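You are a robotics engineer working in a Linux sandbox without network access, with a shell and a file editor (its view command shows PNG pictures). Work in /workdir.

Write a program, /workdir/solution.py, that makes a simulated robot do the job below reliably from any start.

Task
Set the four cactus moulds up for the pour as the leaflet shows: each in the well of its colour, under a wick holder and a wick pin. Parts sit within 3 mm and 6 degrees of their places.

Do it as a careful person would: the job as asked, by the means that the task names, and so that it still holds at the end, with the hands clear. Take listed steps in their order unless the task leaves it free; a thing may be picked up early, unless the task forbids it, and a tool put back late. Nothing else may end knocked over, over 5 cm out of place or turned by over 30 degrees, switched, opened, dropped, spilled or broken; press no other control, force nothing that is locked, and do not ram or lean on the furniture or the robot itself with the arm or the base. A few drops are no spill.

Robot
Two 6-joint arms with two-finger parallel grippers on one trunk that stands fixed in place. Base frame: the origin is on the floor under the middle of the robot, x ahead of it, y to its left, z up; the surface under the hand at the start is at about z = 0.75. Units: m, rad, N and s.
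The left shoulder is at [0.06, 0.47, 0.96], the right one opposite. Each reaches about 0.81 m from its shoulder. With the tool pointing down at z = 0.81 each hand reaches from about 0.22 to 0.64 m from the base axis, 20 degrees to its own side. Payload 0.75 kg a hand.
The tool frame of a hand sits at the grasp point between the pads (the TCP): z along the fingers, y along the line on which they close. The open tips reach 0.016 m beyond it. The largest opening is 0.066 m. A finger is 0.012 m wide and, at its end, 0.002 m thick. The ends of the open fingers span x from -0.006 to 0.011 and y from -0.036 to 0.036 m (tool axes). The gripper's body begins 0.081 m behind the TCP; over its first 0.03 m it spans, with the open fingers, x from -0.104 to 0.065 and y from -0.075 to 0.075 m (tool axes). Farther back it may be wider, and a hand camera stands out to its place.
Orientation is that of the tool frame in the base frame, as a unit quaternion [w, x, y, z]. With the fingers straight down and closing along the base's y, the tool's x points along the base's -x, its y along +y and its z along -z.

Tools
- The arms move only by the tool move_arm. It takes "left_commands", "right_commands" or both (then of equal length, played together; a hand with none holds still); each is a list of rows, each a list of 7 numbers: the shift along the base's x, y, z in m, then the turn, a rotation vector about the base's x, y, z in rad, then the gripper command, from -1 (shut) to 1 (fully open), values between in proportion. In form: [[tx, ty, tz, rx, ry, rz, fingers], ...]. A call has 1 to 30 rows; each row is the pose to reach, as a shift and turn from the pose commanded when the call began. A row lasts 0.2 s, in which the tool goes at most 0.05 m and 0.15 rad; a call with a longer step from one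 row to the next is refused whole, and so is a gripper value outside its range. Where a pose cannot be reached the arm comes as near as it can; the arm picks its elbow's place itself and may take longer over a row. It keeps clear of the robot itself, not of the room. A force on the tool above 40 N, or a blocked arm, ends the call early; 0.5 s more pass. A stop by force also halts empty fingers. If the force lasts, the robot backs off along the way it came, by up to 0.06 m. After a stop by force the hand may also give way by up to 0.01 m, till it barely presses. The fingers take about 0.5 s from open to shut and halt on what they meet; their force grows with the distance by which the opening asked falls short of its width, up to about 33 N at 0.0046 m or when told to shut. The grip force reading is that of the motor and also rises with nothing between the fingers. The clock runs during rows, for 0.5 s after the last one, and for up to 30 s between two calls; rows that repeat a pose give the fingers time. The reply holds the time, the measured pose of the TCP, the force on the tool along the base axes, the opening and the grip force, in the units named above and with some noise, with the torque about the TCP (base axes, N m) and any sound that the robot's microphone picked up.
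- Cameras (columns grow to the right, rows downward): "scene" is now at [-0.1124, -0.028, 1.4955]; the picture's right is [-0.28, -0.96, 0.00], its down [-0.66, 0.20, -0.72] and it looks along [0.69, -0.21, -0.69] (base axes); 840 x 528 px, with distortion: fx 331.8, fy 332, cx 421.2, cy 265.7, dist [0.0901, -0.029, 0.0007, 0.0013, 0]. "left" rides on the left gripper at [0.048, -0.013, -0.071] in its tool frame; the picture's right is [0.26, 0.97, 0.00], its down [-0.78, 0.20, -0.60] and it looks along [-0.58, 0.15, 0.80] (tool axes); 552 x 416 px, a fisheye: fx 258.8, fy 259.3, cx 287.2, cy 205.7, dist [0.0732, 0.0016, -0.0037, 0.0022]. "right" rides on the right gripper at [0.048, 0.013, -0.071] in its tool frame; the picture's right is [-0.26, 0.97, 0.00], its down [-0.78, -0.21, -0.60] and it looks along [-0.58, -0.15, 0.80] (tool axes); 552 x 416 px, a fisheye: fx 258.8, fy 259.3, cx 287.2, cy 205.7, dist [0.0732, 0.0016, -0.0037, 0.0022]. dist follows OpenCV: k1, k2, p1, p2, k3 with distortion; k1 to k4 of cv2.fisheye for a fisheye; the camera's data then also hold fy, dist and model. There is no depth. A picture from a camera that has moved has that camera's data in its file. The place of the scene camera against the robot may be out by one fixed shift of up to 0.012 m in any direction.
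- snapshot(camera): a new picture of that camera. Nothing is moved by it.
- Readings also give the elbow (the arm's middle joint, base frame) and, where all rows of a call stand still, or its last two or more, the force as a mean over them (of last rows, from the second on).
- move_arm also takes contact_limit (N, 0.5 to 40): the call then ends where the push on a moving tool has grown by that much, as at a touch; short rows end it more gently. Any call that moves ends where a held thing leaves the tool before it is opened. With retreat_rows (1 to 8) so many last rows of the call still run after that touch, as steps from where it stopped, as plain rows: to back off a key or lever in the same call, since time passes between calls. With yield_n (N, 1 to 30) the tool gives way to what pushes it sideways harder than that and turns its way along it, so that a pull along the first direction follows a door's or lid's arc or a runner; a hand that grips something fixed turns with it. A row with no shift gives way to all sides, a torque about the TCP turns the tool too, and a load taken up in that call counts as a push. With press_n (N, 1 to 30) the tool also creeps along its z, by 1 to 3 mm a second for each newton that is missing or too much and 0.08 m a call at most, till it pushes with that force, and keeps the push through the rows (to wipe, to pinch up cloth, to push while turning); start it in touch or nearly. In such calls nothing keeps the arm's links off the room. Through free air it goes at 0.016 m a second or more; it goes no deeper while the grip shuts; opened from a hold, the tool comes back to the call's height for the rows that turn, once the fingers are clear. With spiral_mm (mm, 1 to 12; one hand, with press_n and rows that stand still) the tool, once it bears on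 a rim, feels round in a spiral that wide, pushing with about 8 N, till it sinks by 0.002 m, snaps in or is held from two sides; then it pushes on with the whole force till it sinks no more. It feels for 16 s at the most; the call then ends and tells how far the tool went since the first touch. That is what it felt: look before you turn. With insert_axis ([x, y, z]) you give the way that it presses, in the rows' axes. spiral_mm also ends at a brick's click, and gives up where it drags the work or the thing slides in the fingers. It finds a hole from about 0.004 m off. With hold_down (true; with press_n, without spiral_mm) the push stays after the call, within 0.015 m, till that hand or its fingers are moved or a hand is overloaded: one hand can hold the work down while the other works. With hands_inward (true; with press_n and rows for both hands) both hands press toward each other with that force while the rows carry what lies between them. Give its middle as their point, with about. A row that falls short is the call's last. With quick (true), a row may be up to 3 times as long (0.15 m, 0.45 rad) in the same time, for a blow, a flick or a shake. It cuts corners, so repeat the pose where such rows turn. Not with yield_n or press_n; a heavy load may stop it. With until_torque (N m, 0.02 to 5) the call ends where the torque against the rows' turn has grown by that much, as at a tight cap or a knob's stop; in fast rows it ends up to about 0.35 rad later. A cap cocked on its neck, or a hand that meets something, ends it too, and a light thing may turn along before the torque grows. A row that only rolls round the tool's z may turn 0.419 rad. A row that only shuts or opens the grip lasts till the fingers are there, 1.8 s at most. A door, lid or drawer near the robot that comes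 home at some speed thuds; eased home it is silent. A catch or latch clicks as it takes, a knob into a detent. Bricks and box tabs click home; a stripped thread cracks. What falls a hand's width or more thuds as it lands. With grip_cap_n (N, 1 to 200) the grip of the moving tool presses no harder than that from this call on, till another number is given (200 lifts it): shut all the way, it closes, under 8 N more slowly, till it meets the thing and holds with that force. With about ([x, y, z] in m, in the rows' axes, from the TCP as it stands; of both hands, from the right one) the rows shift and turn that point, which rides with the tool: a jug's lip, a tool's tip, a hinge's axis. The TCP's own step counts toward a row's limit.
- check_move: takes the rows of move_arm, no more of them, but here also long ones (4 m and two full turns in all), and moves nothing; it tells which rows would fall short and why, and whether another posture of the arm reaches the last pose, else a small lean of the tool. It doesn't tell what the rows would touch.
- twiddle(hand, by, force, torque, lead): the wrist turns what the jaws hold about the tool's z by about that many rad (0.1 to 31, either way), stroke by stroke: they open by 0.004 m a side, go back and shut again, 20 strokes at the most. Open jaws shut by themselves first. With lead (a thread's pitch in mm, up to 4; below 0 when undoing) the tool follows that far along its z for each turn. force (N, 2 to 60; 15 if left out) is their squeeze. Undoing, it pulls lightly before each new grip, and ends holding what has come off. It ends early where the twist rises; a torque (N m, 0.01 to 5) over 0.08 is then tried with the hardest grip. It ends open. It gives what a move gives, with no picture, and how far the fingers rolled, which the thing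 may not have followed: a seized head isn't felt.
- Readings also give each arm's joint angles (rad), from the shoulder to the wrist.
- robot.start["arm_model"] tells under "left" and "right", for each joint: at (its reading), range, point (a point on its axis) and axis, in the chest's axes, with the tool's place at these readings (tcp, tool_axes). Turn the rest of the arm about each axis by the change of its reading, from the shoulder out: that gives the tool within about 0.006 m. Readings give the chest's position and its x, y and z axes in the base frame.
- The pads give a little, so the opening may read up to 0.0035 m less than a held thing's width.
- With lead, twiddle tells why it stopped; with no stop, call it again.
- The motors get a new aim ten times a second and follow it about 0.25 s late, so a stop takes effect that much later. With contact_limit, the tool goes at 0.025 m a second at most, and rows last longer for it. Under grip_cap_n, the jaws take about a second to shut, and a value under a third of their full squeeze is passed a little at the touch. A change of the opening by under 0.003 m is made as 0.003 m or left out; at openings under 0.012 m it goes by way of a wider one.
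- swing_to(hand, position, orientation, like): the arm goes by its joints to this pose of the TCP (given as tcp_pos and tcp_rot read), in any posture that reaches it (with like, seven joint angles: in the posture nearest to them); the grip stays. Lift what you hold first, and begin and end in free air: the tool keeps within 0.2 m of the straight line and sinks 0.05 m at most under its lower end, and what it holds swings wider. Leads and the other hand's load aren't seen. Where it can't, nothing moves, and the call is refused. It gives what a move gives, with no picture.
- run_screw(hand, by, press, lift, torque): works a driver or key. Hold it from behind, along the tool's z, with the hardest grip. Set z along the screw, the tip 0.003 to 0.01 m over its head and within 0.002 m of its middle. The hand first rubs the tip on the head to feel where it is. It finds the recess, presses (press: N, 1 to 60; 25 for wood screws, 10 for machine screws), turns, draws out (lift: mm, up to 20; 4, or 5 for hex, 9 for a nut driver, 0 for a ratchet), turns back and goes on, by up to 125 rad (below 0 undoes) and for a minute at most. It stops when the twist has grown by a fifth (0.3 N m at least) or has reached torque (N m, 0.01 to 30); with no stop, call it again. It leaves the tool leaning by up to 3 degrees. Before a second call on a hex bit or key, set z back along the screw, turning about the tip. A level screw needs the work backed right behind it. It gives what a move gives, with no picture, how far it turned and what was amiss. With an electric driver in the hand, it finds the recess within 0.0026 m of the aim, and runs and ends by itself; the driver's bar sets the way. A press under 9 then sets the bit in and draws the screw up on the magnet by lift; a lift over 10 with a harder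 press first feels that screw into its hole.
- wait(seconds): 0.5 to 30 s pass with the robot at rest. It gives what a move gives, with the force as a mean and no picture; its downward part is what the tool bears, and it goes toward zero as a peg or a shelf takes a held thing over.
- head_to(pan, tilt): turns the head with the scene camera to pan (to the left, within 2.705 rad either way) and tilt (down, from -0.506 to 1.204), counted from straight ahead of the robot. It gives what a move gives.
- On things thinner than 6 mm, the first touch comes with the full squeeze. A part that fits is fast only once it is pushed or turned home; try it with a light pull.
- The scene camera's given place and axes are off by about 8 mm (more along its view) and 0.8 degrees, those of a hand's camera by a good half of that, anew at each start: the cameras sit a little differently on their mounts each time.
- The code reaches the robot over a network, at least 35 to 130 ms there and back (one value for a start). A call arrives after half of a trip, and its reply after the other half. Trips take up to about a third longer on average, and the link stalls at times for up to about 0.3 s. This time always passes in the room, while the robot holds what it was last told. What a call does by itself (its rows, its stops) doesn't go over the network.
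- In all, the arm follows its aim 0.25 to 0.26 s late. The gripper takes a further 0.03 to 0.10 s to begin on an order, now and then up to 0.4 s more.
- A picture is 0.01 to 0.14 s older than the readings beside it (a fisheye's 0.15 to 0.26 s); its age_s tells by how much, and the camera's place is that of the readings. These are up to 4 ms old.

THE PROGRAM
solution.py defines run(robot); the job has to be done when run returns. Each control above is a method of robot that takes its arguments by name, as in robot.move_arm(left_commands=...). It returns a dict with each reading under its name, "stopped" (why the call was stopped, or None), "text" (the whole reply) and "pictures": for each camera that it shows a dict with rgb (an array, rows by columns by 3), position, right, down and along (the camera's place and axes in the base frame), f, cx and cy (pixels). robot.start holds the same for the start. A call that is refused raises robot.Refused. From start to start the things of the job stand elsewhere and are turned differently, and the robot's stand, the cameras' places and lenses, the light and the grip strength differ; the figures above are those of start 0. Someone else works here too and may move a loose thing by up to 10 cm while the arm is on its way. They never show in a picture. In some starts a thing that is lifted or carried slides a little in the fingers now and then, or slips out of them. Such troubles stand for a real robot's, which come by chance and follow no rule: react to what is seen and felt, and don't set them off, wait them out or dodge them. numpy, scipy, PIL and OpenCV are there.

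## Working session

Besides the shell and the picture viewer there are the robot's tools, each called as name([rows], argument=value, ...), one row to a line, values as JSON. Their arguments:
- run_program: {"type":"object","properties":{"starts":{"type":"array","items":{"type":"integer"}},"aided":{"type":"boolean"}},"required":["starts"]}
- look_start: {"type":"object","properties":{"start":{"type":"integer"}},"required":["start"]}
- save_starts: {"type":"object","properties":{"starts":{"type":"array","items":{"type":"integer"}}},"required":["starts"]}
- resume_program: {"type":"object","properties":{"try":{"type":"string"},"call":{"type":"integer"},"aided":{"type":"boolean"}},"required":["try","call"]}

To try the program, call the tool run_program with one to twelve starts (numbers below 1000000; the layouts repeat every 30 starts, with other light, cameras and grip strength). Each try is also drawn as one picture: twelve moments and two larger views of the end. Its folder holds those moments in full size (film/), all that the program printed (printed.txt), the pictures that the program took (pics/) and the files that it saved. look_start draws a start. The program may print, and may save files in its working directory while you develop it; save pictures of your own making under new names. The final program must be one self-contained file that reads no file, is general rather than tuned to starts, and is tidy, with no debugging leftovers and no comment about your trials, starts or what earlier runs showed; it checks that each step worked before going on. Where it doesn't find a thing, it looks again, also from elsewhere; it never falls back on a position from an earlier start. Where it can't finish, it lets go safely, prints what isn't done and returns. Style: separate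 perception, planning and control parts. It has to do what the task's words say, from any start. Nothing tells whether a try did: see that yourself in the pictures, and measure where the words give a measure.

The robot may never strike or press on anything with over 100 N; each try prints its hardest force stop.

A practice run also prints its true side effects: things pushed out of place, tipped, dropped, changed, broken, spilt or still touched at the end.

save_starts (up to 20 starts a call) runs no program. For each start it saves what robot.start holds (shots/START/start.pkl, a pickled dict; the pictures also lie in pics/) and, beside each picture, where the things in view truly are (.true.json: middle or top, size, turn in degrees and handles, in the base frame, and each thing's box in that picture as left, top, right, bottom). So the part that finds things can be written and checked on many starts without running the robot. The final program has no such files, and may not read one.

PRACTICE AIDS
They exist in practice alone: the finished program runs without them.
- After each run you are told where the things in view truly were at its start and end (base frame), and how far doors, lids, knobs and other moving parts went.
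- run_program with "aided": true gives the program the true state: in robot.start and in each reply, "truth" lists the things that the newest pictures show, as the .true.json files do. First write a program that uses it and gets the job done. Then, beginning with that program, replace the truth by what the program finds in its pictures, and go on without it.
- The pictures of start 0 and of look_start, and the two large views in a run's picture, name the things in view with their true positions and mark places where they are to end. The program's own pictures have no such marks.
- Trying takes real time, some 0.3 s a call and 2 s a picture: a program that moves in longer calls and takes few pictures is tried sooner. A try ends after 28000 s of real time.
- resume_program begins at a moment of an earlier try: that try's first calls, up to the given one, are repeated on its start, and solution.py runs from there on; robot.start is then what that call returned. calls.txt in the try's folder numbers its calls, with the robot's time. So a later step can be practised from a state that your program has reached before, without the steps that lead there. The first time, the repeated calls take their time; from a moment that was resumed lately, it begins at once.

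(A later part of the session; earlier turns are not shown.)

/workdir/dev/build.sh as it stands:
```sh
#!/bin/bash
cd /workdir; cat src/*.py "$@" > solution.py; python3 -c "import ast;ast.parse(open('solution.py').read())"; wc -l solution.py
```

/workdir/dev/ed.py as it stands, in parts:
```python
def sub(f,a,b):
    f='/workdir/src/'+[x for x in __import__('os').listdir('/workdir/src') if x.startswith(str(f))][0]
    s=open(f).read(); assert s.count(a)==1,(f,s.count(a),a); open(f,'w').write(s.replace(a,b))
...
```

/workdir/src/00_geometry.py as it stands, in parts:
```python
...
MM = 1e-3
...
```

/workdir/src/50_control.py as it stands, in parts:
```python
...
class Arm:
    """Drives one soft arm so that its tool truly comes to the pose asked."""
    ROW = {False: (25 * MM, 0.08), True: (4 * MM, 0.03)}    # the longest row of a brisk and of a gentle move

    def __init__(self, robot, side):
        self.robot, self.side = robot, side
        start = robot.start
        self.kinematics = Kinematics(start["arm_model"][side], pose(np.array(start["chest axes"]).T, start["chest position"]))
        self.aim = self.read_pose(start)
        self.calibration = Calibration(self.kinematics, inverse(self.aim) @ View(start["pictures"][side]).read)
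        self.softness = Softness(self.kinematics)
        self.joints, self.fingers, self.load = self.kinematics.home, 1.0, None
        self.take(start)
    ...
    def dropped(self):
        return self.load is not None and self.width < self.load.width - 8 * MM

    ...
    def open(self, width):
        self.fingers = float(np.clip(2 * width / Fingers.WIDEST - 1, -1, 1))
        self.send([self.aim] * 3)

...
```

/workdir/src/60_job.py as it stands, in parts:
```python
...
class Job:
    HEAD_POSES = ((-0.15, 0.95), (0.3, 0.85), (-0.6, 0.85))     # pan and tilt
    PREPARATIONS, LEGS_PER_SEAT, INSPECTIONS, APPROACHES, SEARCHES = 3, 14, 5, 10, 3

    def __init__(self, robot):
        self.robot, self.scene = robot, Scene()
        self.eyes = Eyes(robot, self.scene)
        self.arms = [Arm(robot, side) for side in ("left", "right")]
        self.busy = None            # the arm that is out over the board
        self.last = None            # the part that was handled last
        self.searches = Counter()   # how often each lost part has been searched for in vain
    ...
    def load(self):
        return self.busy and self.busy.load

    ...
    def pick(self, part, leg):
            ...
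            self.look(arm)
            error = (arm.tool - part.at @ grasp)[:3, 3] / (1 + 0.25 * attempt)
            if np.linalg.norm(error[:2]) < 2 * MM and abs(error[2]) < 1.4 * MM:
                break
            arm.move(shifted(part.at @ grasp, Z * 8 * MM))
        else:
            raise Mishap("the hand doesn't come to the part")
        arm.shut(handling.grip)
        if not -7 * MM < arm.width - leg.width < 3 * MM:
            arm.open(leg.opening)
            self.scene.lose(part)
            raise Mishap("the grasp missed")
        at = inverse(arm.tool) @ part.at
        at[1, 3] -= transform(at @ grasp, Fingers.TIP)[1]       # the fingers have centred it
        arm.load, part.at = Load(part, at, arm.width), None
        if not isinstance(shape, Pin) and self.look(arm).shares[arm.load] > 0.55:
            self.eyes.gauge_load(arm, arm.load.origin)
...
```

```bash
cd /workdir; cat src/10_shapes.py
```

```text
# ============================================================================== shapes
# A shape has its origin in the middle of its foot, with z up.  It gives
#   edges(eye)  the edges that show from a viewpoint
#   solids      convex bodies that hide what lies behind them
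#   pieces      the corners of convex bodies that a hand must keep clear of
#   points      points on its outline, to search for it by
#   probe       how far to either side of that outline its colour and the ground's are looked for

COLOURS = ("purple", "yellow", "blue", "pink")
RGB = {
    "wood": (170, 115, 75), "wood side": (85, 55, 32), "post": (225, 170, 115),
    "post side": (135, 88, 48), "brass": (170, 100, 25), "board": (140, 138, 138),
    "border": (215, 180, 130), "white": (208, 198, 188), "white side": (125, 118, 108),
    "holder": (225, 172, 100), "hole": (95, 58, 35), "black": (45, 40, 42), "shadow": (90, 88, 88),
    "purple ring": (170, 120, 190), "yellow ring": (228, 198, 92),
    "blue ring": (155, 185, 220), "pink ring": (245, 162, 178),
    "purple": (135, 88, 165), "yellow": (205, 172, 48), "blue": (85, 135, 178), "pink": (205, 105, 135),
}
GROUNDS = ("board", "shadow", "wood", "white")
DARK_FLOOR = 15.0           # added to a pixel's value before it is used in a ratio

# point, tangent, outward direction, expected colour step outward (zero: any), weight in a fit, and how sure it is to show
Edges = namedtuple("Edges", "point tangent outward step weight sure")


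def log_colour(name):
    return np.log(np.array(RGB[name]) + DARK_FLOOR)


def colour_step(inner, outer):
    return log_colour(outer) - log_colour(inner)


def hue_step(inner, outer):
    """A colour step without its brightness, which shading makes unreliable."""
    step = colour_step(inner, outer)
    return step - step.mean()


def make_edges(point, tangent, outward, step, weight=1.0):
    shape = np.shape(point)
    return Edges(np.asarray(point), np.broadcast_to(tangent, shape), np.broadcast_to(outward, shape),
                 np.broadcast_to(step, shape), np.broadcast_to(weight, shape[:1]), np.ones(shape[0]))


def join(parts):
    return Edges(*(np.concatenate(column) for column in zip(*parts)))


def select(edges, which):
    return Edges(*(column[which] for column in edges))


def moved_edges(edges, T):
    R = T[:3, :3]
    return edges._replace(point=transform(T, edges.point), tangent=edges.tangent @ R.T, outward=edges.outward @ R.T)


def line(a, b, count, outward, step, weight=1.0):
    a, b = np.array(a, float), np.array(b, float)
    along = (np.arange(count)[:, None] + 0.5) / count
    return make_edges(a + (b - a) * along, unit(b - a), np.array(outward, float), step, weight)


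def spokes(count, first=0.0, last=2 * np.pi):
    angle = first + (last - first) * (np.arange(count) + 0.5) / count
    return np.stack([np.cos(angle), np.sin(angle), 0 * angle], 1)


def circle(centre, radius, count, step, weight=1.0, first=0.0, last=2 * np.pi):
    out = spokes(count, first, last)
    return make_edges(np.array(centre) + radius * out, np.cross(Z, out), out, step, weight)


def rod_sides(foot, radius, low, high, count, eye, step, weight=1.0):
    """The two outlines of an upright rod, as seen from eye."""
    foot = np.array([foot[0], foot[1], 0.0])
    towards = (eye - foot) * [1, 1, 0]
    cosine = radius / max(np.linalg.norm(towards), 1.01 * radius)
    towards = unit(towards)
    parts = []
    for side in (-1, 1):
        out = towards * cosine + side * np.cross(Z, towards) * np.sqrt(1 - cosine ** 2)
        parts.append(line(foot + radius * out + Z * low, foot + radius * out + Z * high, count, out, step, weight))
    return join(parts)


def box_top(centre, half, height, inset, pitch, eye, to_side, to_ground, weight=1.0):
    """The rim of a box's top.  A rim whose side face shows only as a sliver is left out."""
    centre, parts = np.array(centre, float), []
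    for axis in (0, 1):
        along, reach = np.eye(3)[1 - axis], half[1 - axis] - inset
        for side in (-1, 1):
            out = side * np.eye(3)[axis]
            middle = centre + out * half[axis]
            rim = line(middle - along * reach, middle + along * reach, max(2, int(2 * reach / pitch)), out, to_ground, weight)
            sight = eye - rim.point
            side_angle = height * (sight @ out) / np.sum(sight ** 2, 1)
            rim = rim._replace(step=np.where(side_angle[:, None] > 0, to_side, to_ground))
            parts.append(select(rim, (side_angle < 0) | (side_angle > 0.012)))
    return join(parts)


def outline(points, eye, count, step, weight=1.0):
    """The outline of the convex body round these points, as seen from eye."""
    axis = unit(points.mean(0) - eye)
    across = unit(np.cross(axis, np.eye(3)[np.argmin(np.abs(axis))]))
    plane = np.array([across, np.cross(axis, across)])
    flat = (points - eye) @ plane.T / ((points - eye) @ axis)[:, None]
    corner = ConvexHull(flat).vertices
    after = np.roll(corner, -1)
    sides = flat[after] - flat[corner]
    length = np.linalg.norm(sides, axis=1)
    ends = np.cumsum(length)
    at = (np.arange(count) + 0.5) / count * ends[-1]
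    k = np.searchsorted(ends, at)
    share = ((at - ends[k]) / length[k] + 1)[:, None]
    first, second = points[corner[k]], points[after[k]]
    outward = unit(sides[k] @ [[0, -1], [1, 0]]) @ plane
    return make_edges(first + share * (second - first), unit(second - first), outward, step, weight)


def lathe(profile, count=36):
    """Points on a body of revolution with this list of (radius, height)."""
    return np.vstack([radius * spokes(count) + Z * height for radius, height in profile])


def solid(points):
    """The faces (normal, offset) of the convex body round these points."""
    return np.unique(np.round(ConvexHull(points).equations, 7), axis=0)


def filled(corners, counts):
    """A grid of points in a body whose eight corners are listed like those of a box."""
    points = np.reshape(corners, (2, 2, 2, 3))
    for axis, count in enumerate(counts):
        share = np.linspace(0, 1, count)
        points = np.moveaxis(np.tensordot(np.stack([1 - share, share], 1), points, (1, axis)), 0, axis)
    return points.reshape(-1, 3)


def box_corners(centre, half_x, half_y, low, high):
    return np.array([[centre[0] + i * half_x, centre[1] + j * half_y, z]
                     for i in (-1, 1) for j in (-1, 1) for z in (low, high)])


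class Stand:
    """The wooden stand: four wells along y, each ringed in its colour, between two posts with pegs."""
    HALF = (53.8 * MM, 164.9 * MM)
    TOP, WELL, WELL_FLOOR, POST_TOP, PEG_TOP = 22.4 * MM, 26.5 * MM, 8 * MM, 49 * MM, 60 * MM
    RING, POST_X, POST_HALF, PEG = (28.13 * MM, 31.8 * MM), 41 * MM, 6.85 * MM, 1.73 * MM
    WELL_Y = dict(zip(COLOURS, (-120 * MM, -40 * MM, 40 * MM, 120 * MM)))
    colour, probe = "wood", 12 * MM

    def __init__(self):
        self.posts = [(side * self.POST_X, y) for y in self.WELL_Y.values() for side in (-1, 1)]
        self.points = box_corners((0, 0), *self.HALF, 0, self.TOP - 0.5 * MM)
        blocks = [self.points] + [box_corners(post, 7 * MM, 7 * MM, 0, self.POST_TOP - 0.3 * MM) for post in self.posts]
        self.solids = [solid(block) for block in blocks]
        self.pieces = blocks + [box_corners(post, self.PEG, self.PEG, 0, self.PEG_TOP) for post in self.posts]
        self.pits = [self.WELL * spokes(24) + [0, y, self.WELL_FLOOR] for y in self.WELL_Y.values()]

    def edges(self, eye):
        parts = [box_top((0, 0, self.TOP - 0.4 * MM), self.HALF, self.TOP, 8 * MM, 7 * MM, eye,
                         colour_step("wood", "wood side"), hue_step("wood", "board"), 0.4)]
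        for colour, y in self.WELL_Y.items():
            step = colour_step("wood", colour + " ring")
            parts.append(circle((0, y, self.TOP), self.RING[0], 40, step))
            parts.append(circle((0, y, self.TOP), self.RING[1], 40, -step))
        for post in self.posts:
            parts.append(box_top((*post, self.POST_TOP), (self.POST_HALF,) * 2, self.POST_TOP - self.TOP, 1 * MM,
                                 2.9 * MM, eye, colour_step("post", "post side"), colour_step("post", "wood")))
            parts.append(rod_sides(post, self.PEG, self.POST_TOP + 2 * MM, self.PEG_TOP - 3 * MM, 3, eye,
                                   colour_step("brass", "post"), 0.7))
        return join(parts)


class Board:
    """The board under the kit, with its border, the holders' rails and the pins' block.  Its origin is on its face."""
    HALF, BORDER, THICKNESS = (130 * MM, 360 * MM), 3.7 * MM, 9 * MM
    STAND = (60 * MM, 0, 0)
    RAILS = ((25 * MM, -270 * MM), (95 * MM, -270 * MM))
    RAIL_HALF, RAIL_TOP = (3.9 * MM, 75 * MM), 12 * MM
    BLOCK, BLOCK_HALF, BLOCK_TOP = (-70 * MM, -245 * MM), (11.9 * MM, 90 * MM), 47 * MM
    BLOCK_HOLES = np.array([[-70, -170 - 50 * k, 47] for k in range(4)]) * MM
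    probe = 12 * MM

    def __init__(self):
        self.solids = [solid(box_corners(self.BLOCK, *self.BLOCK_HALF, 0, self.BLOCK_TOP - 0.3 * MM))]
        self.pieces = [box_corners((0, 0), *self.HALF, -self.THICKNESS, 0),
                       box_corners(self.BLOCK, *self.BLOCK_HALF, 0, self.BLOCK_TOP)]
        self.pieces += [box_corners(rail, *self.RAIL_HALF, 0, self.RAIL_TOP) for rail in self.RAILS]
        self.pits = [box_corners(hole, 2 * MM, 2 * MM, 0, 0) for hole in self.BLOCK_HOLES]

    def edges(self, eye):
        step = colour_step("board", "border")
        inner = np.array(self.HALF) - self.BORDER
        to_side, to_board = colour_step("white", "white side"), colour_step("white", "board")
        parts = []
        for half, sign in ((inner, 1), (self.HALF, -1)):
            for axis in (0, 1):
                along = np.eye(3)[1 - axis] * (half[1 - axis] - 15 * MM)
                for side in (-1, 1):
                    out = side * np.eye(3)[axis]
                    middle = out * half[axis]
                    parts.append(line(middle - along, middle + along, (60, 24)[axis], out, sign * step, 0.7))
        for rail in self.RAILS:
            parts.append(box_top((*rail, self.RAIL_TOP), self.RAIL_HALF, self.RAIL_TOP, 1.5 * MM, 5 * MM, eye,
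                                 to_side, to_board, 0.7))
        parts.append(box_top((*self.BLOCK, self.BLOCK_TOP), self.BLOCK_HALF, self.BLOCK_TOP, 3 * MM, 4.5 * MM, eye,
                             to_side, to_board))
        return join(parts)


class Mould:
    """A ribbed barrel with a star-shaped mouth."""
    WIDTH, HEIGHT = 51 * MM, 40 * MM
    PROFILE = ((24.1 * MM, 0), (25.4 * MM, 7 * MM), (25.35 * MM, 32 * MM), (23.1 * MM, 40 * MM))
    SYMMETRY, STAR = 16, (20 * MM, 14.5 * MM)
    probe, middle = 6 * MM, Z * 20 * MM

    def __init__(self, colour, squash=np.eye(3)):
        self.colour = colour
        self.points = lathe(self.PROFILE) @ squash
        self.solids = [solid(lathe([(23.5 * MM, 2 * MM), (23.5 * MM, 39 * MM)], 12) @ squash)]
        self.pieces = [self.points]
        half = np.pi / self.SYMMETRY
        corners = spokes(2 * self.SYMMETRY, -half / 2, 2 * np.pi - half / 2) * np.tile(self.STAR, self.SYMMETRY)[:, None]
        corners = (corners + Z * self.HEIGHT) @ squash
        self.star = join([line(a + 0.2 * (b - a), a + 0.8 * (b - a), 2, unit(np.cross(b - a, Z)), np.full(3, 0.7))
                          for a, b in zip(corners, np.roll(corners, -1, 0))])

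    def squeezed(self, direction, width):
        """This mould as it looks when pressed to that width along that direction."""
        return Mould(self.colour, np.eye(3) - np.outer(direction, direction) * max(1 - width / self.WIDTH, 0))

    def edges(self, eye):
        body = outline(self.points, eye, 70, 0, 0.6)
        return join([body, self.star]) if unit(eye - Z * self.HEIGHT)[2] > 0.3 else body


class Holder:
    """A flat stick along x with round ends, chamfered edges and three countersunk holes."""
    LENGTH, WIDTH, HEIGHT, CHAMFER, SYMMETRY = 111.8 * MM, 13.8 * MM, 5 * MM, 0.8 * MM, 2
    HOLES = ((-41 * MM, 3.47 * MM), (0.0, 2.95 * MM), (41 * MM, 3.47 * MM))
    colour, probe, middle = "holder", 4 * MM, Z * 2.5 * MM

    def __init__(self):
        self.solids = [solid(box_corners((0, 0), 52 * MM, 6.3 * MM, 0.7 * MM, self.HEIGHT - 0.3 * MM))]
        disc = lathe(((self.WIDTH / 2, 0), (self.WIDTH / 2, self.HEIGHT)), 12)
        self.points = np.vstack([disc + X * x for x in np.linspace(-0.5, 0.5, 15) * (self.LENGTH - self.WIDTH)])
        self.pieces = [self.points]
        top, straight, rim = self.HEIGHT, (self.LENGTH - self.WIDTH) / 2, []
        for side in (-1, 1):
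            y, first = side * self.WIDTH / 2, -side * np.pi / 2
            rim.append(line((-straight, y, top), (straight, y, top), 18, side * Y, 0, 0.5))
            rim.append(circle((side * straight, 0, top), self.WIDTH / 2, 8, 0, 0.7, first, first + np.pi))
        self.rim = join(rim)
        self.holes = join([circle((x, 0, top), radius, 16, colour_step("hole", "holder"), 1.3) for x, radius in self.HOLES])

    def edges(self, eye):
        """The rim is the outline, except where a side shows: there it lies somewhere on the way down to that darker side."""
        rim, chamfer = self.rim, self.CHAMFER
        facing = np.sum(unit(eye - rim.point) * rim.outward, 1)[:, None]
        cases = [facing > 0.25, facing > 0, facing > -0.7]
        inward = np.select(cases, [chamfer / 2, chamfer / 4, 0], chamfer)
        down = np.select(cases, [chamfer / 2, self.HEIGHT / 2, chamfer], 0)
        rim = rim._replace(point=rim.point - inward * rim.outward - down * Z, weight=rim.weight * (1 - 0.4 * cases[1][:, 0]),
                           step=cases[0] * np.array([-0.5, -0.5, -0.4]))
        return join([rim, self.holes])


class Pin:
    """A pointed steel shaft under a black head.  Its origin is the tip."""
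    WIDTH, HEIGHT, SHAFT, SYMMETRY = 14 * MM, 60 * MM, 44 * MM, 24
    HEAD = ((5 * MM, SHAFT), (7 * MM, 46 * MM), (7 * MM, 58 * MM), (5.05 * MM, HEIGHT))
    RADIUS, POINT = 1.25 * MM, 4 * MM
    colour, probe, middle = "black", 4 * MM, Z * 52 * MM

    def __init__(self, held=False):
        self.shaft_sure = 1 if held else 0.2        # steel hardly shows on the grey board
        self.points = lathe(self.HEAD, 24)
        self.solids = [solid(lathe(((6.4 * MM, 45.5 * MM), (6.4 * MM, 58.5 * MM)), 12))]
        self.pieces = [self.points, lathe([(self.RADIUS, z) for z in np.linspace(0, self.SHAFT, 8)], 4)]
        self.cone = lathe(((0.55 * MM, 0), (self.RADIUS, self.POINT), (self.RADIUS, 2 * self.POINT)), 12)

    def edges(self, eye):
        point, low, high = outline(self.cone, eye, 16, 0, 1.2), 1.2 * self.POINT, self.SHAFT - 8 * MM
        count = int(angle_between(eye - Z * low, eye - Z * high) / 0.008) + 2       # the longer it looks, the more it counts
        shaft = join([rod_sides((0, 0), self.RADIUS, low, high, count, eye, 0, 0.7), select(point, point.point[:, 2] < 0.9 * self.POINT)])
        return join([outline(self.points, eye, 28, colour_step("black", "white side")), shaft._replace(sure=shaft.sure * self.shaft_sure)])


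class Fingers:
    """The two fingers at some opening, in the tool frame."""
    TIP, TIP_HALF_WIDTH, WIDEST = np.array([2.5, 0, 16]) * MM, 5.5 * MM, 66 * MM
    WEDGE = np.array([[-1.2, 0, 16], [7, 0, 16], [-1.2, 2, 16], [8.4, 2, 16], [-29, 7.7, -60], [27, 8.2, -60],
                      [-25, 35, -60], [23.5, 35, -60]]) * MM
    KNUCKLE = np.array([[x, y, z] for x, z in ((18, -27), (28, -38), (31, -50), (28, -65), (0, -65))
                        for y in (0.11 * (16 - z), 35)]) * MM

    def __init__(self, width):
        self.width = width
        self.solids = [solid(self.placed(part, side)) for side in (-1, 1) for part in (self.WEDGE, self.KNUCKLE)]

    def placed(self, points, side):
        return (points + Y * self.width / 2) * [1, side, 1]

    def edges(self, eye):
        lines = (((9.06, 3.42, 12.72), (14.09, 14.55, -12.7), 12, (1, 1, 0)),
                 ((4.6, 0, 16), (0.2, 0, 16.05), 5, (0, 0, 1)),
                 ((-2.7, 0.32, 12), (-20.8, 5.37, -37.3), 14, (-1, -1, 0)))
        return join([line(*self.placed(np.array([a, b]) * MM, side), count, np.array(outward) * [1, side, 1],
                          colour_step("black", "board")) for side in (-1, 1) for a, b, count, outward in lines])

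    def skin(self):
        """Points all over both fingers."""
        points = np.vstack([filled(self.WEDGE, (12, 3, 4)), self.KNUCKLE])
        return np.vstack([self.placed(points, side) for side in (-1, 1)])
```

```bash
cd /workdir; python3 dev/an.py show 025_start55 519 541 | cut -c1-200; python3 dev/an.py show 025_start55 608 672 | cut -c1-200
```

```text
519 find P2 True [448.2 -232.6 766.0][-0.9 10.0 -0.0]
--- pick P2 right [448.2 -232.6 766.0] lean 14
521  mv r   F [19.5 -20.1 -0.0] err [-1.1 -1.0 -0.6] 0.3° w 66.1 F [3.2 2.4 -1.1]
522  mv r   F [1.1 1.0 -26.2] err [0.1 -0.0 -2.4] 0.3° w 66.1 F [0.0 0.1 0.6]
524 look [-0.5 -0.0 0.5] 0.1° board:57 stand:90 
525  mv r   F [1.0 0.6 -24.8] err [0.4 -0.2 0.0] 0.4° w 11.5 F [0.9 0.2 0.8]
526 look [0.0 -0.2 0.1] 0.1° stand:90 
527  mv r g F [-0.4 0.4 -17.2] err [0.4 -0.4 0.9] 0.1° w 11.5 F [0.0 0.7 1.0]
528 look [-0.0 -0.2 -0.1] 0.1° stand:75 H0:57 
529 shut w 1.4 f 18.1
530  mv r g   [0.0 0.0 56.0] err [1.0 -0.1 -1.0] 0.3° w 1.4 F [0.2 0.4 -2.7]
531 look [-0.1 0.2 0.7] 0.0° board:64 stand:90 load:77 dload [0.0 -0.0 0.1 -0.2 0.0 -0.1] togoal [-75.3 -130.6 52.2] tilt 90.2 E[-0.5 0.1 0.4] t89
531 # set_down 
--- place [-140.7 -10.4 6.8]
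532  mv r   F [-62.6 0.7 -33.7] err [-0.6 0.7 -1.2] 0.2° w 1.4 F [3.0 2.3 -0.8]
533 look [-0.2 -0.1 0.1] 0.1° board:100 stand:81 load:55 dload [0.0 -0.1 0.1 0.0 0.0 0.0] togoal [-0.8 0.7 20.9] tilt 89.9 E[-0.6 -0.6 0.7] t89
534  mv r g F [0.8 -0.7 -9.9] err [-2.1 0.1 -2.3] 0.5° w 1.4 F [-0.8 -0.4 0.4]
535 look [-0.1 -0.1 -0.1] 0.1° board:100 stand:82 load:83 dload [0.0 -3.2 0.1 -0.7 0.0 -2.7] togoal [-2.3 -0.7 7.5] tilt 93.5 E[-1.1 -1.1 -2.5] t89
536  mv r g   [2.2 0.0 -3.9] err [0.9 0.2 1.1] 0.2° w 1.4 F [1.6 0.2 0.8]
537 look [-0.0 0.1 0.1] 0.0° stand:85 load:78 dload [-0.0 -0.0 0.0 0.1 0.0 0.0] togoal [0.9 0.7 3.3] tilt 90.0 E[-0.9 -0.7 -2.8] t85
539  mv r g F [0.0 0.0 30.0] err [0.4 0.2 0.1] 0.1° w 21.3 F [0.3 1.1 -1.9]
540 look [-0.1 -0.1 0.3] 0.0° board:100 stand:87 P2:15 
540 MISHAP a part isn't where it was
540 # recover 
541  mv r g   [0.0 0.0 30.0] err [0.4 -0.4 -0.2] 0.2° w 21.3 F [0.3 -0.6 -2.1]
608 find P2 True [480.4 -115.6 808.1][-3.6 -6.2 -7.0]
--- pick P2 right [480.4 -115.6 808.1] lean 22
610  mv r   F [-1.3 41.1 -49.7] err [-0.9 -0.5 -1.4] 0.5° w 65.8 F [5.7 3.2 -1.1]
611  mv r   F [0.9 0.5 -7.6] err [-0.3 -0.6 -0.5] 0.1° w 65.8 F [-2.3 -2.4 0.8]
613 look [0.1 -0.8 0.5] 0.1° board:100 stand:86 P2:45 
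613 MISHAP a part isn't where it was
613 # recover 
614  mv r g   [0.0 0.0 36.2] err [0.3 -0.0 -0.4] 0.1° w 10.9 F [-0.1 1.0 -2.2]
615 swing_to None
617 look [0.0 -0.1 0.2] 0.1° board:100 stand:90 
===== ('Pin', 'pink')
617 # search 
618  mv r   F [-14.9 -41.4 27.8] err [0.4 -0.2 1.2] 0.1° w 66.1 F [0.2 0.1 -1.2]
620 look [0.1 -0.5 0.4] 0.1° board:100 stand:88 
620 # examine 
621  mv r   F [63.3 -166.8 -14.2] err [-0.0 -0.0 -1.1] 0.2° w 66.1 F [-2.8 -1.8 0.3]
623 look [0.0 -0.3 -0.6] 0.2° board:97 stand:90 
624  mv r   F [-18.1 14.4 1.6] err [0.3 0.9 -0.1] 0.2° w 66.1 F [-5.0 -2.0 -0.4]
626 look [-0.2 -1.1 0.2] 0.3° board:98 stand:88 
626 find P2 False False
626 # examine 
627  mv r   F [-42.4 166.0 -17.8] err [-1.8 1.7 -0.8] 0.3° w 66.1 F [-2.3 -2.3 0.8]
628  mv r   F [1.8 -1.7 -30.6] err [0.2 1.1 1.5] 0.4° w 66.1 F [0.8 1.2 1.4]
630 look [0.1 -0.7 -0.0] 0.1° board:100 stand:82 
631  mv r   F [0.0 0.0 30.7] err [-0.3 -0.9 -0.5] 0.1° w 66.1 F [1.2 1.1 -1.0]
633  mv r   F [-17.5 18.9 0.5] err [1.8 -0.4 -0.3] 0.3° w 66.1 F [-3.4 -3.3 1.0]
634  mv r   F [-1.8 0.4 -31.5] err [0.5 -1.1 0.4] 0.1° w 66.1 F [0.4 0.7 1.4]
636 look [-0.3 -1.3 0.4] 0.2° board:95 stand:83 
636 find P2 True [476.6 -113.0 800.7][-2.9 -6.9 -6.6]
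--- pick P2 right [476.6 -113.0 800.7] lean 26
638  mv r   F [28.4 20.4 3.6] err [-0.5 -1.5 -1.3] 0.2° w 66.1 F [3.1 2.3 -2.3]
639  mv r   F [0.5 1.5 -6.4] err [0.6 -0.5 -0.5] 0.3° w 66.1 F [0.3 0.1 0.5]
641 look [-0.0 -0.6 0.2] 0.2° board:100 stand:84 P2:59 
642  mv r   F [2.8 3.0 -26.1] err [0.7 -0.4 -0.1] 0.5° w 12.6 F [-2.1 -0.6 1.0]
643 look [0.1 -0.1 0.3] 0.1° board:100 stand:70 
644  mv r g F [-0.6 1.2 -17.9] err [-0.0 1.1 1.5] 0.4° w 12.6 F [0.5 0.7 1.2]
645 look [-0.1 -0.2 -0.1] 0.1° stand:72 
646 shut w 1.4 f 17.5
647  mv r g   [0.0 0.0 56.0] err [-0.1 1.3 -0.3] 0.2° w 1.4 F [-0.2 -0.1 -3.6]
648 look [0.3 -0.5 0.4] 0.1° board:100 stand:89 load:81 dload [0.1 -0.2 -0.1 -0.1 0.4 0.3] E[-0.1 -0.5 -0.9] t126
648 # set_down 
--- place [-104.4 69.8 6.5]
650  mv r   F [-59.3 -21.4 -59.0] err [1.7 1.4 -0.4] 0.4° w 1.4 F [-3.3 -1.6 -0.1]
651 look [-1.3 -0.9 -0.2] 0.6° board:65 stand:62 H2:30 load:82 dload [0.0 -0.5 -0.1 0.1 -0.2 0.7] togoal [0.7 0.5 22.0] tilt 89.4 E[-2.8 -0.3 -1.2] t85
652  mv r g F [-0.7 -0.4 -11.1] err [0.2 -0.1 -0.4] 0.3° w 1.4 F [-2.9 -2.3 0.5]
653 LOOK FAILED
654 LOOK FAILED
654 MISHAP the right camera doesn't show the kit where it should be
654 # recover 
655  mv r g   [0.0 0.0 8.3] err [1.1 0.5 1.6] 0.2° w 1.4 F [2.1 0.9 -3.8]
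656 swing_to None
657 look [-0.0 -0.2 -0.4] 0.3° board:58 stand:66 H2:16 load:90 dload [0.0 -0.3 -0.0 0.0 -0.1 0.3] togoal [1.8 0.9 20.6] tilt 89.6 E[-1.8 0.1 -0.6] t85
===== ('Pin', 'pink')
657 # set_down 
--- place [-104.0 80.0 6.5]
658  mv r   F [-1.6 -6.0 1.3] err [-2.1 0.2 0.9] 0.4° w 1.4 F [-2.3 -2.4 1.5]
659 look [-0.6 -1.3 0.6] 0.2° board:100 stand:48 load:76 dload [0.0 -0.1 -0.0 0.0 -0.0 0.1] togoal [-2.6 -1.1 23.6] tilt 89.8 E[-0.7 -0.4 0.2] t85
660  mv r g F [2.6 1.1 -12.6] err [-0.7 0.5 1.4] 0.2° w 1.4 F [-1.9 -1.8 0.4]
661 look [0.0 -0.2 -0.1] 0.1° board:100 stand:74 load:62 dload [-0.0 -0.0 0.0 -0.0 -0.0 0.1] togoal [-0.6 0.5 12.3] tilt 90.0 E[-0.7 -0.8 0.9] t86
662  mv r g   [0.7 -0.3 -10.3] err [-0.2 0.9 0.7] 0.1° w 1.4 F [-1.7 -1.5 1.3]
663 look [0.0 0.2 -0.2] 0.0° board:100 stand:66 H2:0 load:93 dload [-0.0 -7.8 -0.0 2.8 0.0 -5.0] togoal [-0.5 1.0 -4.5] tilt 82.2 E[-1.5 -1.0 -2.9] t86
664  mv r g   [0.0 0.0 20.5] err [0.3 0.2 0.2] 0.3° w 1.4 F [1.3 1.1 -3.3]
665 look [-0.1 -0.6 0.3] 0.1° board:100 stand:81 load:73 dload [0.0 7.4 -0.0 -2.0 -0.0 5.2] togoal [-0.2 0.7 23.3] tilt 89.4 E[-1.3 -1.4 0.2] t86
666  mv r g F [-0.1 -0.7 -12.4] err [-0.6 1.2 0.5] 0.2° w 1.4 F [0.7 1.6 0.7]
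667 look [0.2 -0.2 0.1] 0.0° board:100 stand:73 H1:57 load:60 dload [-0.0 0.2 0.0 -0.0 0.0 0.1] togoal [-0.5 1.3 11.6] tilt 90.0 E[-0.7 -0.9 0.2] t86
668  mv r g   [0.5 -1.0 -9.6] err [-1.3 -0.2 -1.2] 0.3° w 1.4 F [-0.4 -1.2 0.6]
669 look [-0.1 0.1 0.1] 0.0° board:100 stand:65 H2:5 load:56 dload [-0.0 0.1 0.0 -0.0 0.0 -0.0] togoal [-1.4 0.4 1.0] tilt 90.1 E[-0.6 -0.7 0.5] t86
671  mv r g F [0.0 0.0 30.0] err [1.8 1.8 2.9] 0.5° w 20.6 F [1.5 1.5 -2.0]
672 look [-0.1 -0.5 0.1] 0.1° board:100 stand:81 
===== ('Pin', 'pink')
--- pick P2 right [417.8 -143.0 766.0] lean 7
673  mv r   F [-29.3 -31.1 13.2] err [-1.3 0.8 -3.2] 0.4° w 20.6 F [3.0 2.6 -2.0]
```

```bash
cd /workdir; cat src/35_eyes.py
```

```text
class Calibration:
    """Takes an arm's readings to the true poses of its tool and camera.

    A Kalman filter learns from every picture an offset of each joint, a shift of the whole arm,
    and a small slack of the tool that holds only near the present posture.
    """
    OFFSETS, SHIFT, SLACK = np.array([20, 25, 30, 55, 40, 55]) * 1e-3, np.array([15, 15, 6]) * MM, spread(0.25, 0.9)

    def __init__(self, kinematics, mount):
        self.kinematics, self.mount = kinematics, mount
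        self.state = np.zeros(15)
        self.doubt = block_diag(np.diag(self.OFFSETS ** 2), np.diag(self.SHIFT ** 2), self.SLACK)

    def model(self, joints):
        """The tool's true pose, and how it changes with the state."""
        T, jacobian = self.kinematics.forward(joints + self.state[:6])
        slope = np.hstack([jacobian, np.vstack([np.zeros((3, 3)), T[:3, :3].T]), np.eye(6)])
        return nudged(shifted(T, self.state[6:9]), self.state[9:]), slope

    def tool(self, joints):
        return self.model(joints)[0]

    def tool_doubt(self, joints):
        slope = self.model(joints)[1]
        return slope @ self.doubt @ slope.T

    def camera(self, joints):
        return self.tool(joints) @ self.mount, reframed(self.tool_doubt(joints), inverse(self.mount))

    def nominal(self, tools):
        return pose(None, -self.state[6:9]) @ tools @ inverse(nudged(np.eye(4), self.state[9:]))

    def postures(self, tools):
        joints, stretch = self.kinematics.postures(self.nominal(tools))
        return joints - self.state[:6], stretch

    def joints(self, tool, near):
        """The readings at which the tool truly has this pose, or None."""
        joints = self.kinematics.solve(self.nominal(tool), near + self.state[:6])
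        return None if joints is None else joints - self.state[:6]

    def moved(self, change):
        keep = np.r_[np.ones(9), np.full(6, np.exp(-np.linalg.norm(change) / 0.5))]
        self.state *= keep
        self.doubt *= np.outer(keep, keep)
        self.loosen((1 - keep[-1] ** 2) * self.SLACK + spread(0.03, 0.12))

    def loosen(self, doubt):
        self.doubt[9:, 9:] += doubt

    def learn(self, joints, camera, doubt):
        """Takes in the camera's pose and covariance after a fit that had this filter as its prior."""
        for _ in range(3):
            tool, slope = self.model(joints)
            gain = self.doubt @ slope.T @ np.linalg.inv(slope @ self.doubt @ slope.T)
            self.state += gain @ change_between(tool, camera @ inverse(self.mount))
        self.doubt -= gain @ (slope @ self.doubt @ slope.T - reframed(doubt, self.mount)) @ gain.T
        self.loosen(spread(0.05, 0.15))


class Eyes:
    """Takes pictures, and keeps the scene, the arms' calibrations and the held part's pose true to them."""

    def __init__(self, robot, scene):
        self.robot, self.scene = robot, scene
        self.head = None            # the head camera's true pose, once it has found the stand

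    def picture(self, camera):
        return View(self.robot.snapshot(camera=camera)["pictures"][camera])

    def survey(self):
        """A look from the head, which finds the stand anew if it has moved; None if the stand doesn't show."""
        scene, view = self.scene, self.picture("scene")
        if self.head is None:
            self.head = camera = scene.find_stand(view, view.read, HEAD_DOUBT)
        else:
            kit = fit(view, self.head, STILL_DOUBT, scene.placed())
            moved = min(share_matched([one]) for one in kit.bodies[:2]) < 0.45
            camera = scene.find_stand(view, self.head, STILL_DOUBT) if moved else kit.camera
        if camera is None:
            return None
        bodies = scene.placed()
        for body, one in zip(bodies[2:], fit(view, camera, None, bodies).bodies[2:]):
            if one.sought >= 20 and one.matched < 0.3 * one.sought and body not in scene.seated.values():
                scene.lose(body)
        return Sight(view, camera)

    def find_mount(self, arm, view):
        """Finds how the camera sits on the hand, from where the fingers show.  Tells whether it could."""
        result = locate_camera(view, arm.calibration.mount, spread(0.35, 4), [Body(Fingers(arm.width), np.eye(4))])
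        if share_matched(result.bodies) < 0.6:
            return False
        arm.calibration.mount = result.camera
        return True

    def look(self, arm, view=None):
        """A look with a hand's camera; None if the picture doesn't show where that camera is."""
        view = view or self.picture(arm.side)
        calibration, bodies = arm.calibration, self.scene.placed()
        fingers = Body(Fingers(arm.width), inverse(calibration.mount))
        riders = [fingers] + carried([arm.load] if arm.load else [], fingers.at)
        camera, doubt = calibration.camera(arm.joints)
        result = fit(view, camera, doubt, bodies, riders)
        if share_matched(result.bodies) < 0.68 and sum(one.sought for one in result.bodies) > 30:
            extra = spread(0.7, 3)
            wide = locate_camera(view, camera, doubt + extra, bodies, riders)
            if (share_matched(wide.bodies) > share_matched(result.bodies) + 0.05
                    and share_matched(wide.bodies[:2]) > share_matched(result.bodies[:2]) - 0.15):
                calibration.loosen(reframed(extra, calibration.mount))
                result = fit(view, camera, doubt + extra, bodies, riders, {"camera": wide.camera}, (2.5, 1.5, 1.5))
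        if (share_matched(result.bodies) < 0.45 and share_matched(result.bodies[:2]) < 0.7
                and sum(one.sought for one in result.bodies) > 30):
            return None
        calibration.learn(arm.joints, result.camera, result.doubt)
        shares, absent = {}, []
        for body, one in zip(bodies, result.bodies):
            if one.sought >= 12:
                shares[body] = one.matched / one.sought
                if body.doubt is not None and shares[body] > 0.5:
                    body.at, body.doubt = one.at, one.doubt + level_doubt(one.at, [0.01, 0.01, 0.2], [0.3, 0.3, 0.01])
                elif one.sought >= (30 if isinstance(body.shape, Pin) else 60) and shares[body] < 0.2:
                    absent.append(body)
        self.scene.follow_stand()
        if arm.load:
            shares[arm.load] = self.follow_load(arm, view, result.camera, fingers)
        return Sight(view, result.camera, riders, shares, absent)

    def follow_load(self, arm, view, camera, fingers):
        """Measures how the held part sits between the fingers, and gives the share of its edges that matched.

        It counts as having slid only where that fits the picture clearly better.  Sunk out of sight, it isn't judged.
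        """
        load, mount = arm.load, arm.calibration.mount
        shape, seen = load.shape, load.bias @ load.at
        blockers = [fingers] + carried(self.scene.placed(), inverse(camera))
        pinch = inverse(load.at) @ pose(None, Fingers.TIP - Z * 5 * MM)
        steady = load.doubt + reframed(spread([0.1, 0.3, 0.1], [0.15, 0.05, 0.15]), pinch)
        result = fit(view, mount, None, [Body(shape, seen, steady)], blockers, None, (3, 2, 1.5, 1.5)).bodies[0]
        if result.sought < 25:
            return 1
        loose = steady + reframed(spread([0.1, 10, 0.1], [4, 0.05, 4]), pinch)
        if isinstance(shape, Mould):
            loose += spread([1, 1, 6], [0.5, 0.5, 0])
        elif isinstance(shape, Holder):
            loose += spread([4, 0, 0.3], [0, 0.3, 0])
        slid = locate_body(view, mount, Body(shape, seen, loose), blockers)
        if isinstance(shape, Pin) and slid.score > result.score + 2:
            slid = locate_swung(view, mount, Body(shape, slid.at), pose(inverse(slid.at)[:3, :3], shape.middle), blockers)
        if slid.score > result.score + 2 + 0.04 * result.sought:
            result = slid
        if share_matched([result]) > 0.45:
            load.at, load.doubt = inverse(load.bias) @ result.at, result.doubt
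        return share_matched([result])

    def gauge_load(self, arm, resting):
        """Learns the bias of the last look at a held part that still has the height and tilt of this resting pose.

        One picture tells a part's distance and tilt less exactly than its support does.
        """
        load, tool = arm.load, arm.tool
        seen, eye = tool @ load.at, transform(tool, arm.calibration.mount[:3, 3])
        ray = transform(seen, load.shape.middle) - eye
        middle = eye + ray * (transform(resting, load.shape.middle) - eye)[2] / ray[2]
        R = turn(np.cross(seen[:3, 2], resting[:3, 2])) @ seen[:3, :3]
        if np.linalg.norm(middle - eye - ray) < 4 * MM and angle_between(seen[:3, 2], resting[:3, 2]) < 3 * DEG:
            at = inverse(tool) @ pose(R, middle - R @ load.shape.middle)
            load.at, load.bias = at, load.at @ inverse(at)
```

```bash
cd /workdir; cat dev/ed.py; cat > /tmp/e1.py <<'EOF'
exec(open('/workdir/dev/ed.py').read())
sub('50', '''    ROW = {False: (25 * MM, 0.08), True: (4 * MM, 0.03)}    # the longest row of a brisk and of a gentle move
''', '''    ROW = {False: (25 * MM, 0.08), True: (4 * MM, 0.03)}    # the longest row of a brisk and of a gentle move
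    EMPTY = 0.6 * MM                                        # shut fingers that read less hold nothing
''')
sub('50', "self.width < self.load.width - 8 * MM", "self.width < max(self.load.width - 8 * MM, self.EMPTY)")
sub('60', "if not -7 * MM < arm.width - leg.width < 3 * MM:", "if not max(leg.width - 7 * MM, arm.EMPTY) < arm.width < leg.width + 3 * MM:")
sub('60', "APPROACHES, SEARCHES = 3, 14, 5, 10, 3", "APPROACHES, SEARCHES = 3, 24, 5, 10, 3")
EOF
python3 /tmp/e1.py; python3 dev/drops.py 025_start38 | tail -40
```

```text
def sub(f,a,b):
    f='/workdir/src/'+[x for x in __import__('os').listdir('/workdir/src') if x.startswith(str(f))][0]
    s=open(f).read(); assert s.count(a)==1,(f,s.count(a),a); open(f,'w').write(s.replace(a,b))
def between(f,a,z,b):
    f='/workdir/src/'+[x for x in __import__('os').listdir('/workdir/src') if x.startswith(str(f))][0]
    s=open(f).read(); assert s.count(a)==1,(f,s.count(a),a); i=s.index(a); j=s.index(z,i+1) if z else len(s); open(f,'w').write(s[:i]+b+s[j:])
704   find P0 [5.4 65.8 29.1]t90 z5 x-85 
704 MISHAP no part for it can be found and grasped
711   hints P0 right [29.7 70.2 28.7] [-30 26.3 60.9] [-1.9 26.8 76.9]
724   find P0 [6.8 64.4 26.7]t88 z7 x-77 
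724 MISHAP no part for it can be found and grasped
731   hints P0 left [25.7 69.2 28.8] [-6.4 117.7 75.8] [21.6 57.2 55.8]
743   find P0 [5.6 66.4 29.0]t90 z2 x-89 
743 MISHAP no part for it can be found and grasped
750   hints P0 right [17.4 57.2 55.8] [-30.2 25.1 60.9]
759   find P0 [10.5 60.1 47.0]t128 z19 x-123 
759 MISHAP no part for it can be found and grasped
766   hints P0 right [29.7 69.2 28.7] [-30.1 25.4 60.9] [57.4 49.7 60.7]
778   find P0 [8.6 64.9 36.5]t112 z9 x-142 
778 MISHAP no part for it can be found and grasped
787   hints P0 left [25.7 68.9 28.8] [21.5 57 55.8] [-26.6 52.8 55.9]
799   find P0 [5.5 65.9 29.0]t90 z4 x100 
799 MISHAP no part for it can be found and grasped
806   hints P0 right [17.3 52.9 60.8]
815   find P0 [5.7 66.9 29.0]t90 z2 x94 
815 MISHAP no part for it can be found and grasped
822   hints P0 right [17.6 56.7 55.8] [-14.2 13.3 55.8]
831   find P0 [5.7 66.7 29.0]t90 z2 x-93 
831 MISHAP no part for it can be found and grasped
838   hints P0 right [17.6 56.6 55.8] [57.5 48.8 61.7] [-6.2 13 55.8]
847   find P0 [5.6 65.9 29.1]t90 z5 x-85 
847 MISHAP no part for it can be found and grasped
854   hints P0 right [17.6 56.5 55.8] [-14.2 13 55.8] [57.5 48.7 61.7]
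863   find P0 - 
871   find P0 - 
881   find P0 [12.9 58.3 50.1]t135 z30 x-115 
881 pick P0 left tilt 135 lean 46
888 MISHAP a part isn't where it was
896   hints P0 left [25.9 68.1 28.7] [-26.3 55.9 55.8] [21.7 56.1 55.7]
908   find P0 [5.5 66.4 29.1]t90 z2 x-87 
908 MISHAP no part for it can be found and grasped
915   hints P0 right [17.4 55.9 55.7] [-6 28.3 76.7] [-6.3 12.3 55.7]
924   find P0 [5.8 67.0 29.1]t90 z2 x93 
924 MISHAP no part for it can be found and grasped
928 # inspect
928 # set_down
```

```bash
cd /workdir; python3 dev/drops.py 025_start44 | sed -n '12,200p' | cut -c1-170
```

```text
133 pick Mbl right tilt 0 lean 16
148 place [0.0 40.0 8.0] tilt 0
171 pick Mpi left tilt 0 lean 21
185 place [0.0 120.0 8.0] tilt 0
200 pick H2 right tilt 0 lean 27
215 place [0.1 120.0 49.0] tilt 0
241 pick H0 right tilt 0 lean 16
256 place [0.1 40.0 49.0] tilt 0
276 pick H3 right tilt 0 lean 7
288 place [0.2 -40.0 49.0] tilt 0
314 pick H1 right tilt 0 lean 8
325 place [0.2 -120.0 49.0] tilt 0
338 pick P2 right tilt 0 lean 27
348 place [0.8 119.5 9.0] tilt 0
352 MISHAP the right arm stopped: DROP Pin
359   hints P2 right [-6.4 102.5 54.8] [-6.5 50.5 60.9] [-30.5 50.5 61]
365   find P2 [-1.7 107.7 35.5]t16 z-104 x0 | P[-2.0 110.0 37.0]t22 y-82
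365 pick P2 left tilt 16 lean 25
386 place [0.8 119.6 9.0] tilt 0
400 pick P3 right tilt 0 lean 16
413 place [-0.6 39.8 10.2] tilt 0
427 pick P0 right tilt 0 lean 8
437 place [-0.0 -40.0 10.0] tilt 0
443 MISHAP the right arm stopped: DROP Pin
450   hints P0 right [-5.9 -107.6 61.8] [-29.9 -107.6 61.9] [22.1 24.4 54.9]
456   find P0 - | 
465   find P0 - 
469   hints P0 scene [2 -39.7 60.9] [-50.9 52.4 61.3] [-14.1 -107.6 61.8]
475   find P0 [-0.4 -40.5 40.3]t0 z-28 x0 
475 pick P1 right tilt 0 lean 8
485 place [0.5 -120.1 9.8] tilt 0
489 MISHAP the right arm stopped: DROP Pin
496   hints P1 right [-10.2 -179.6 6.6] [-5.9 -131.7 61.7] [-5.9 -111.7 61.7]
505   find P1 [-32.3 -182.9 6.7]t90 z3 x-87 | P[-33.0 -183.0 7.0]t90 y-86
505 pick P1 right tilt 90 lean 7
509 MISHAP a part isn't where it was
517   hints P1 right [18 -189 6.4] [-5.7 -137.1 55.7] [-5.5 22.9 55]
526   find P1 [-3.0 -191.1 6.5]t90 z5 x-85 | P[-3.0 -191.0 7.0]t90 y-85
526 pick P1 right tilt 90 lean 14
537 # set_down
537 place [-140.2 -105.1 7.3] tilt 90
541 MISHAP the right arm stopped: DROP Pin
548   hints P1 right [-81.6 -105 7.1] [-49.3 -109.1 61.9] [-49.3 -133.1 61.9]
557   find P1 [-91.3 -124.6 7.1]t90 z61 x-28 | P[-92.0 -125.0 7.0]t90 y-29
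557 pick P1 right tilt 89 lean 7
569 # set_down
569 place [-140.3 -105.6 7.3] tilt 90
579 pick P1 right tilt 91 lean 16
589 # set_down
589 place [-139.9 -73.7 7.4] tilt 90
596 MISHAP the right arm stopped: DROP Pin
599 # set_down
599 place [-144.4 -122.6 7.3] tilt 90
608 pick P1 right tilt 89 lean 7
618 # set_down
618 place [-140.0 -73.5 7.5] tilt 90
621 MISHAP the right arm stopped: DROP Pin
629   hints P1 right [-137.5 -25.3 7.6] [53.8 102.4 29.9] [-9.2 22.4 55]
635   find P1 [-137.9 -48.0 7.5]t89 z90 x0 | P[-139.0 -48.0 7.0]t90 y-2
635 pick P1 right tilt 90 lean 37
647 place [0.4 -120.1 9.8] tilt 0
662 # inspect
662 # set_down
```

```bash
cd /workdir; dev/build.sh dev/hook.py
```

```text
2254 solution.py
```

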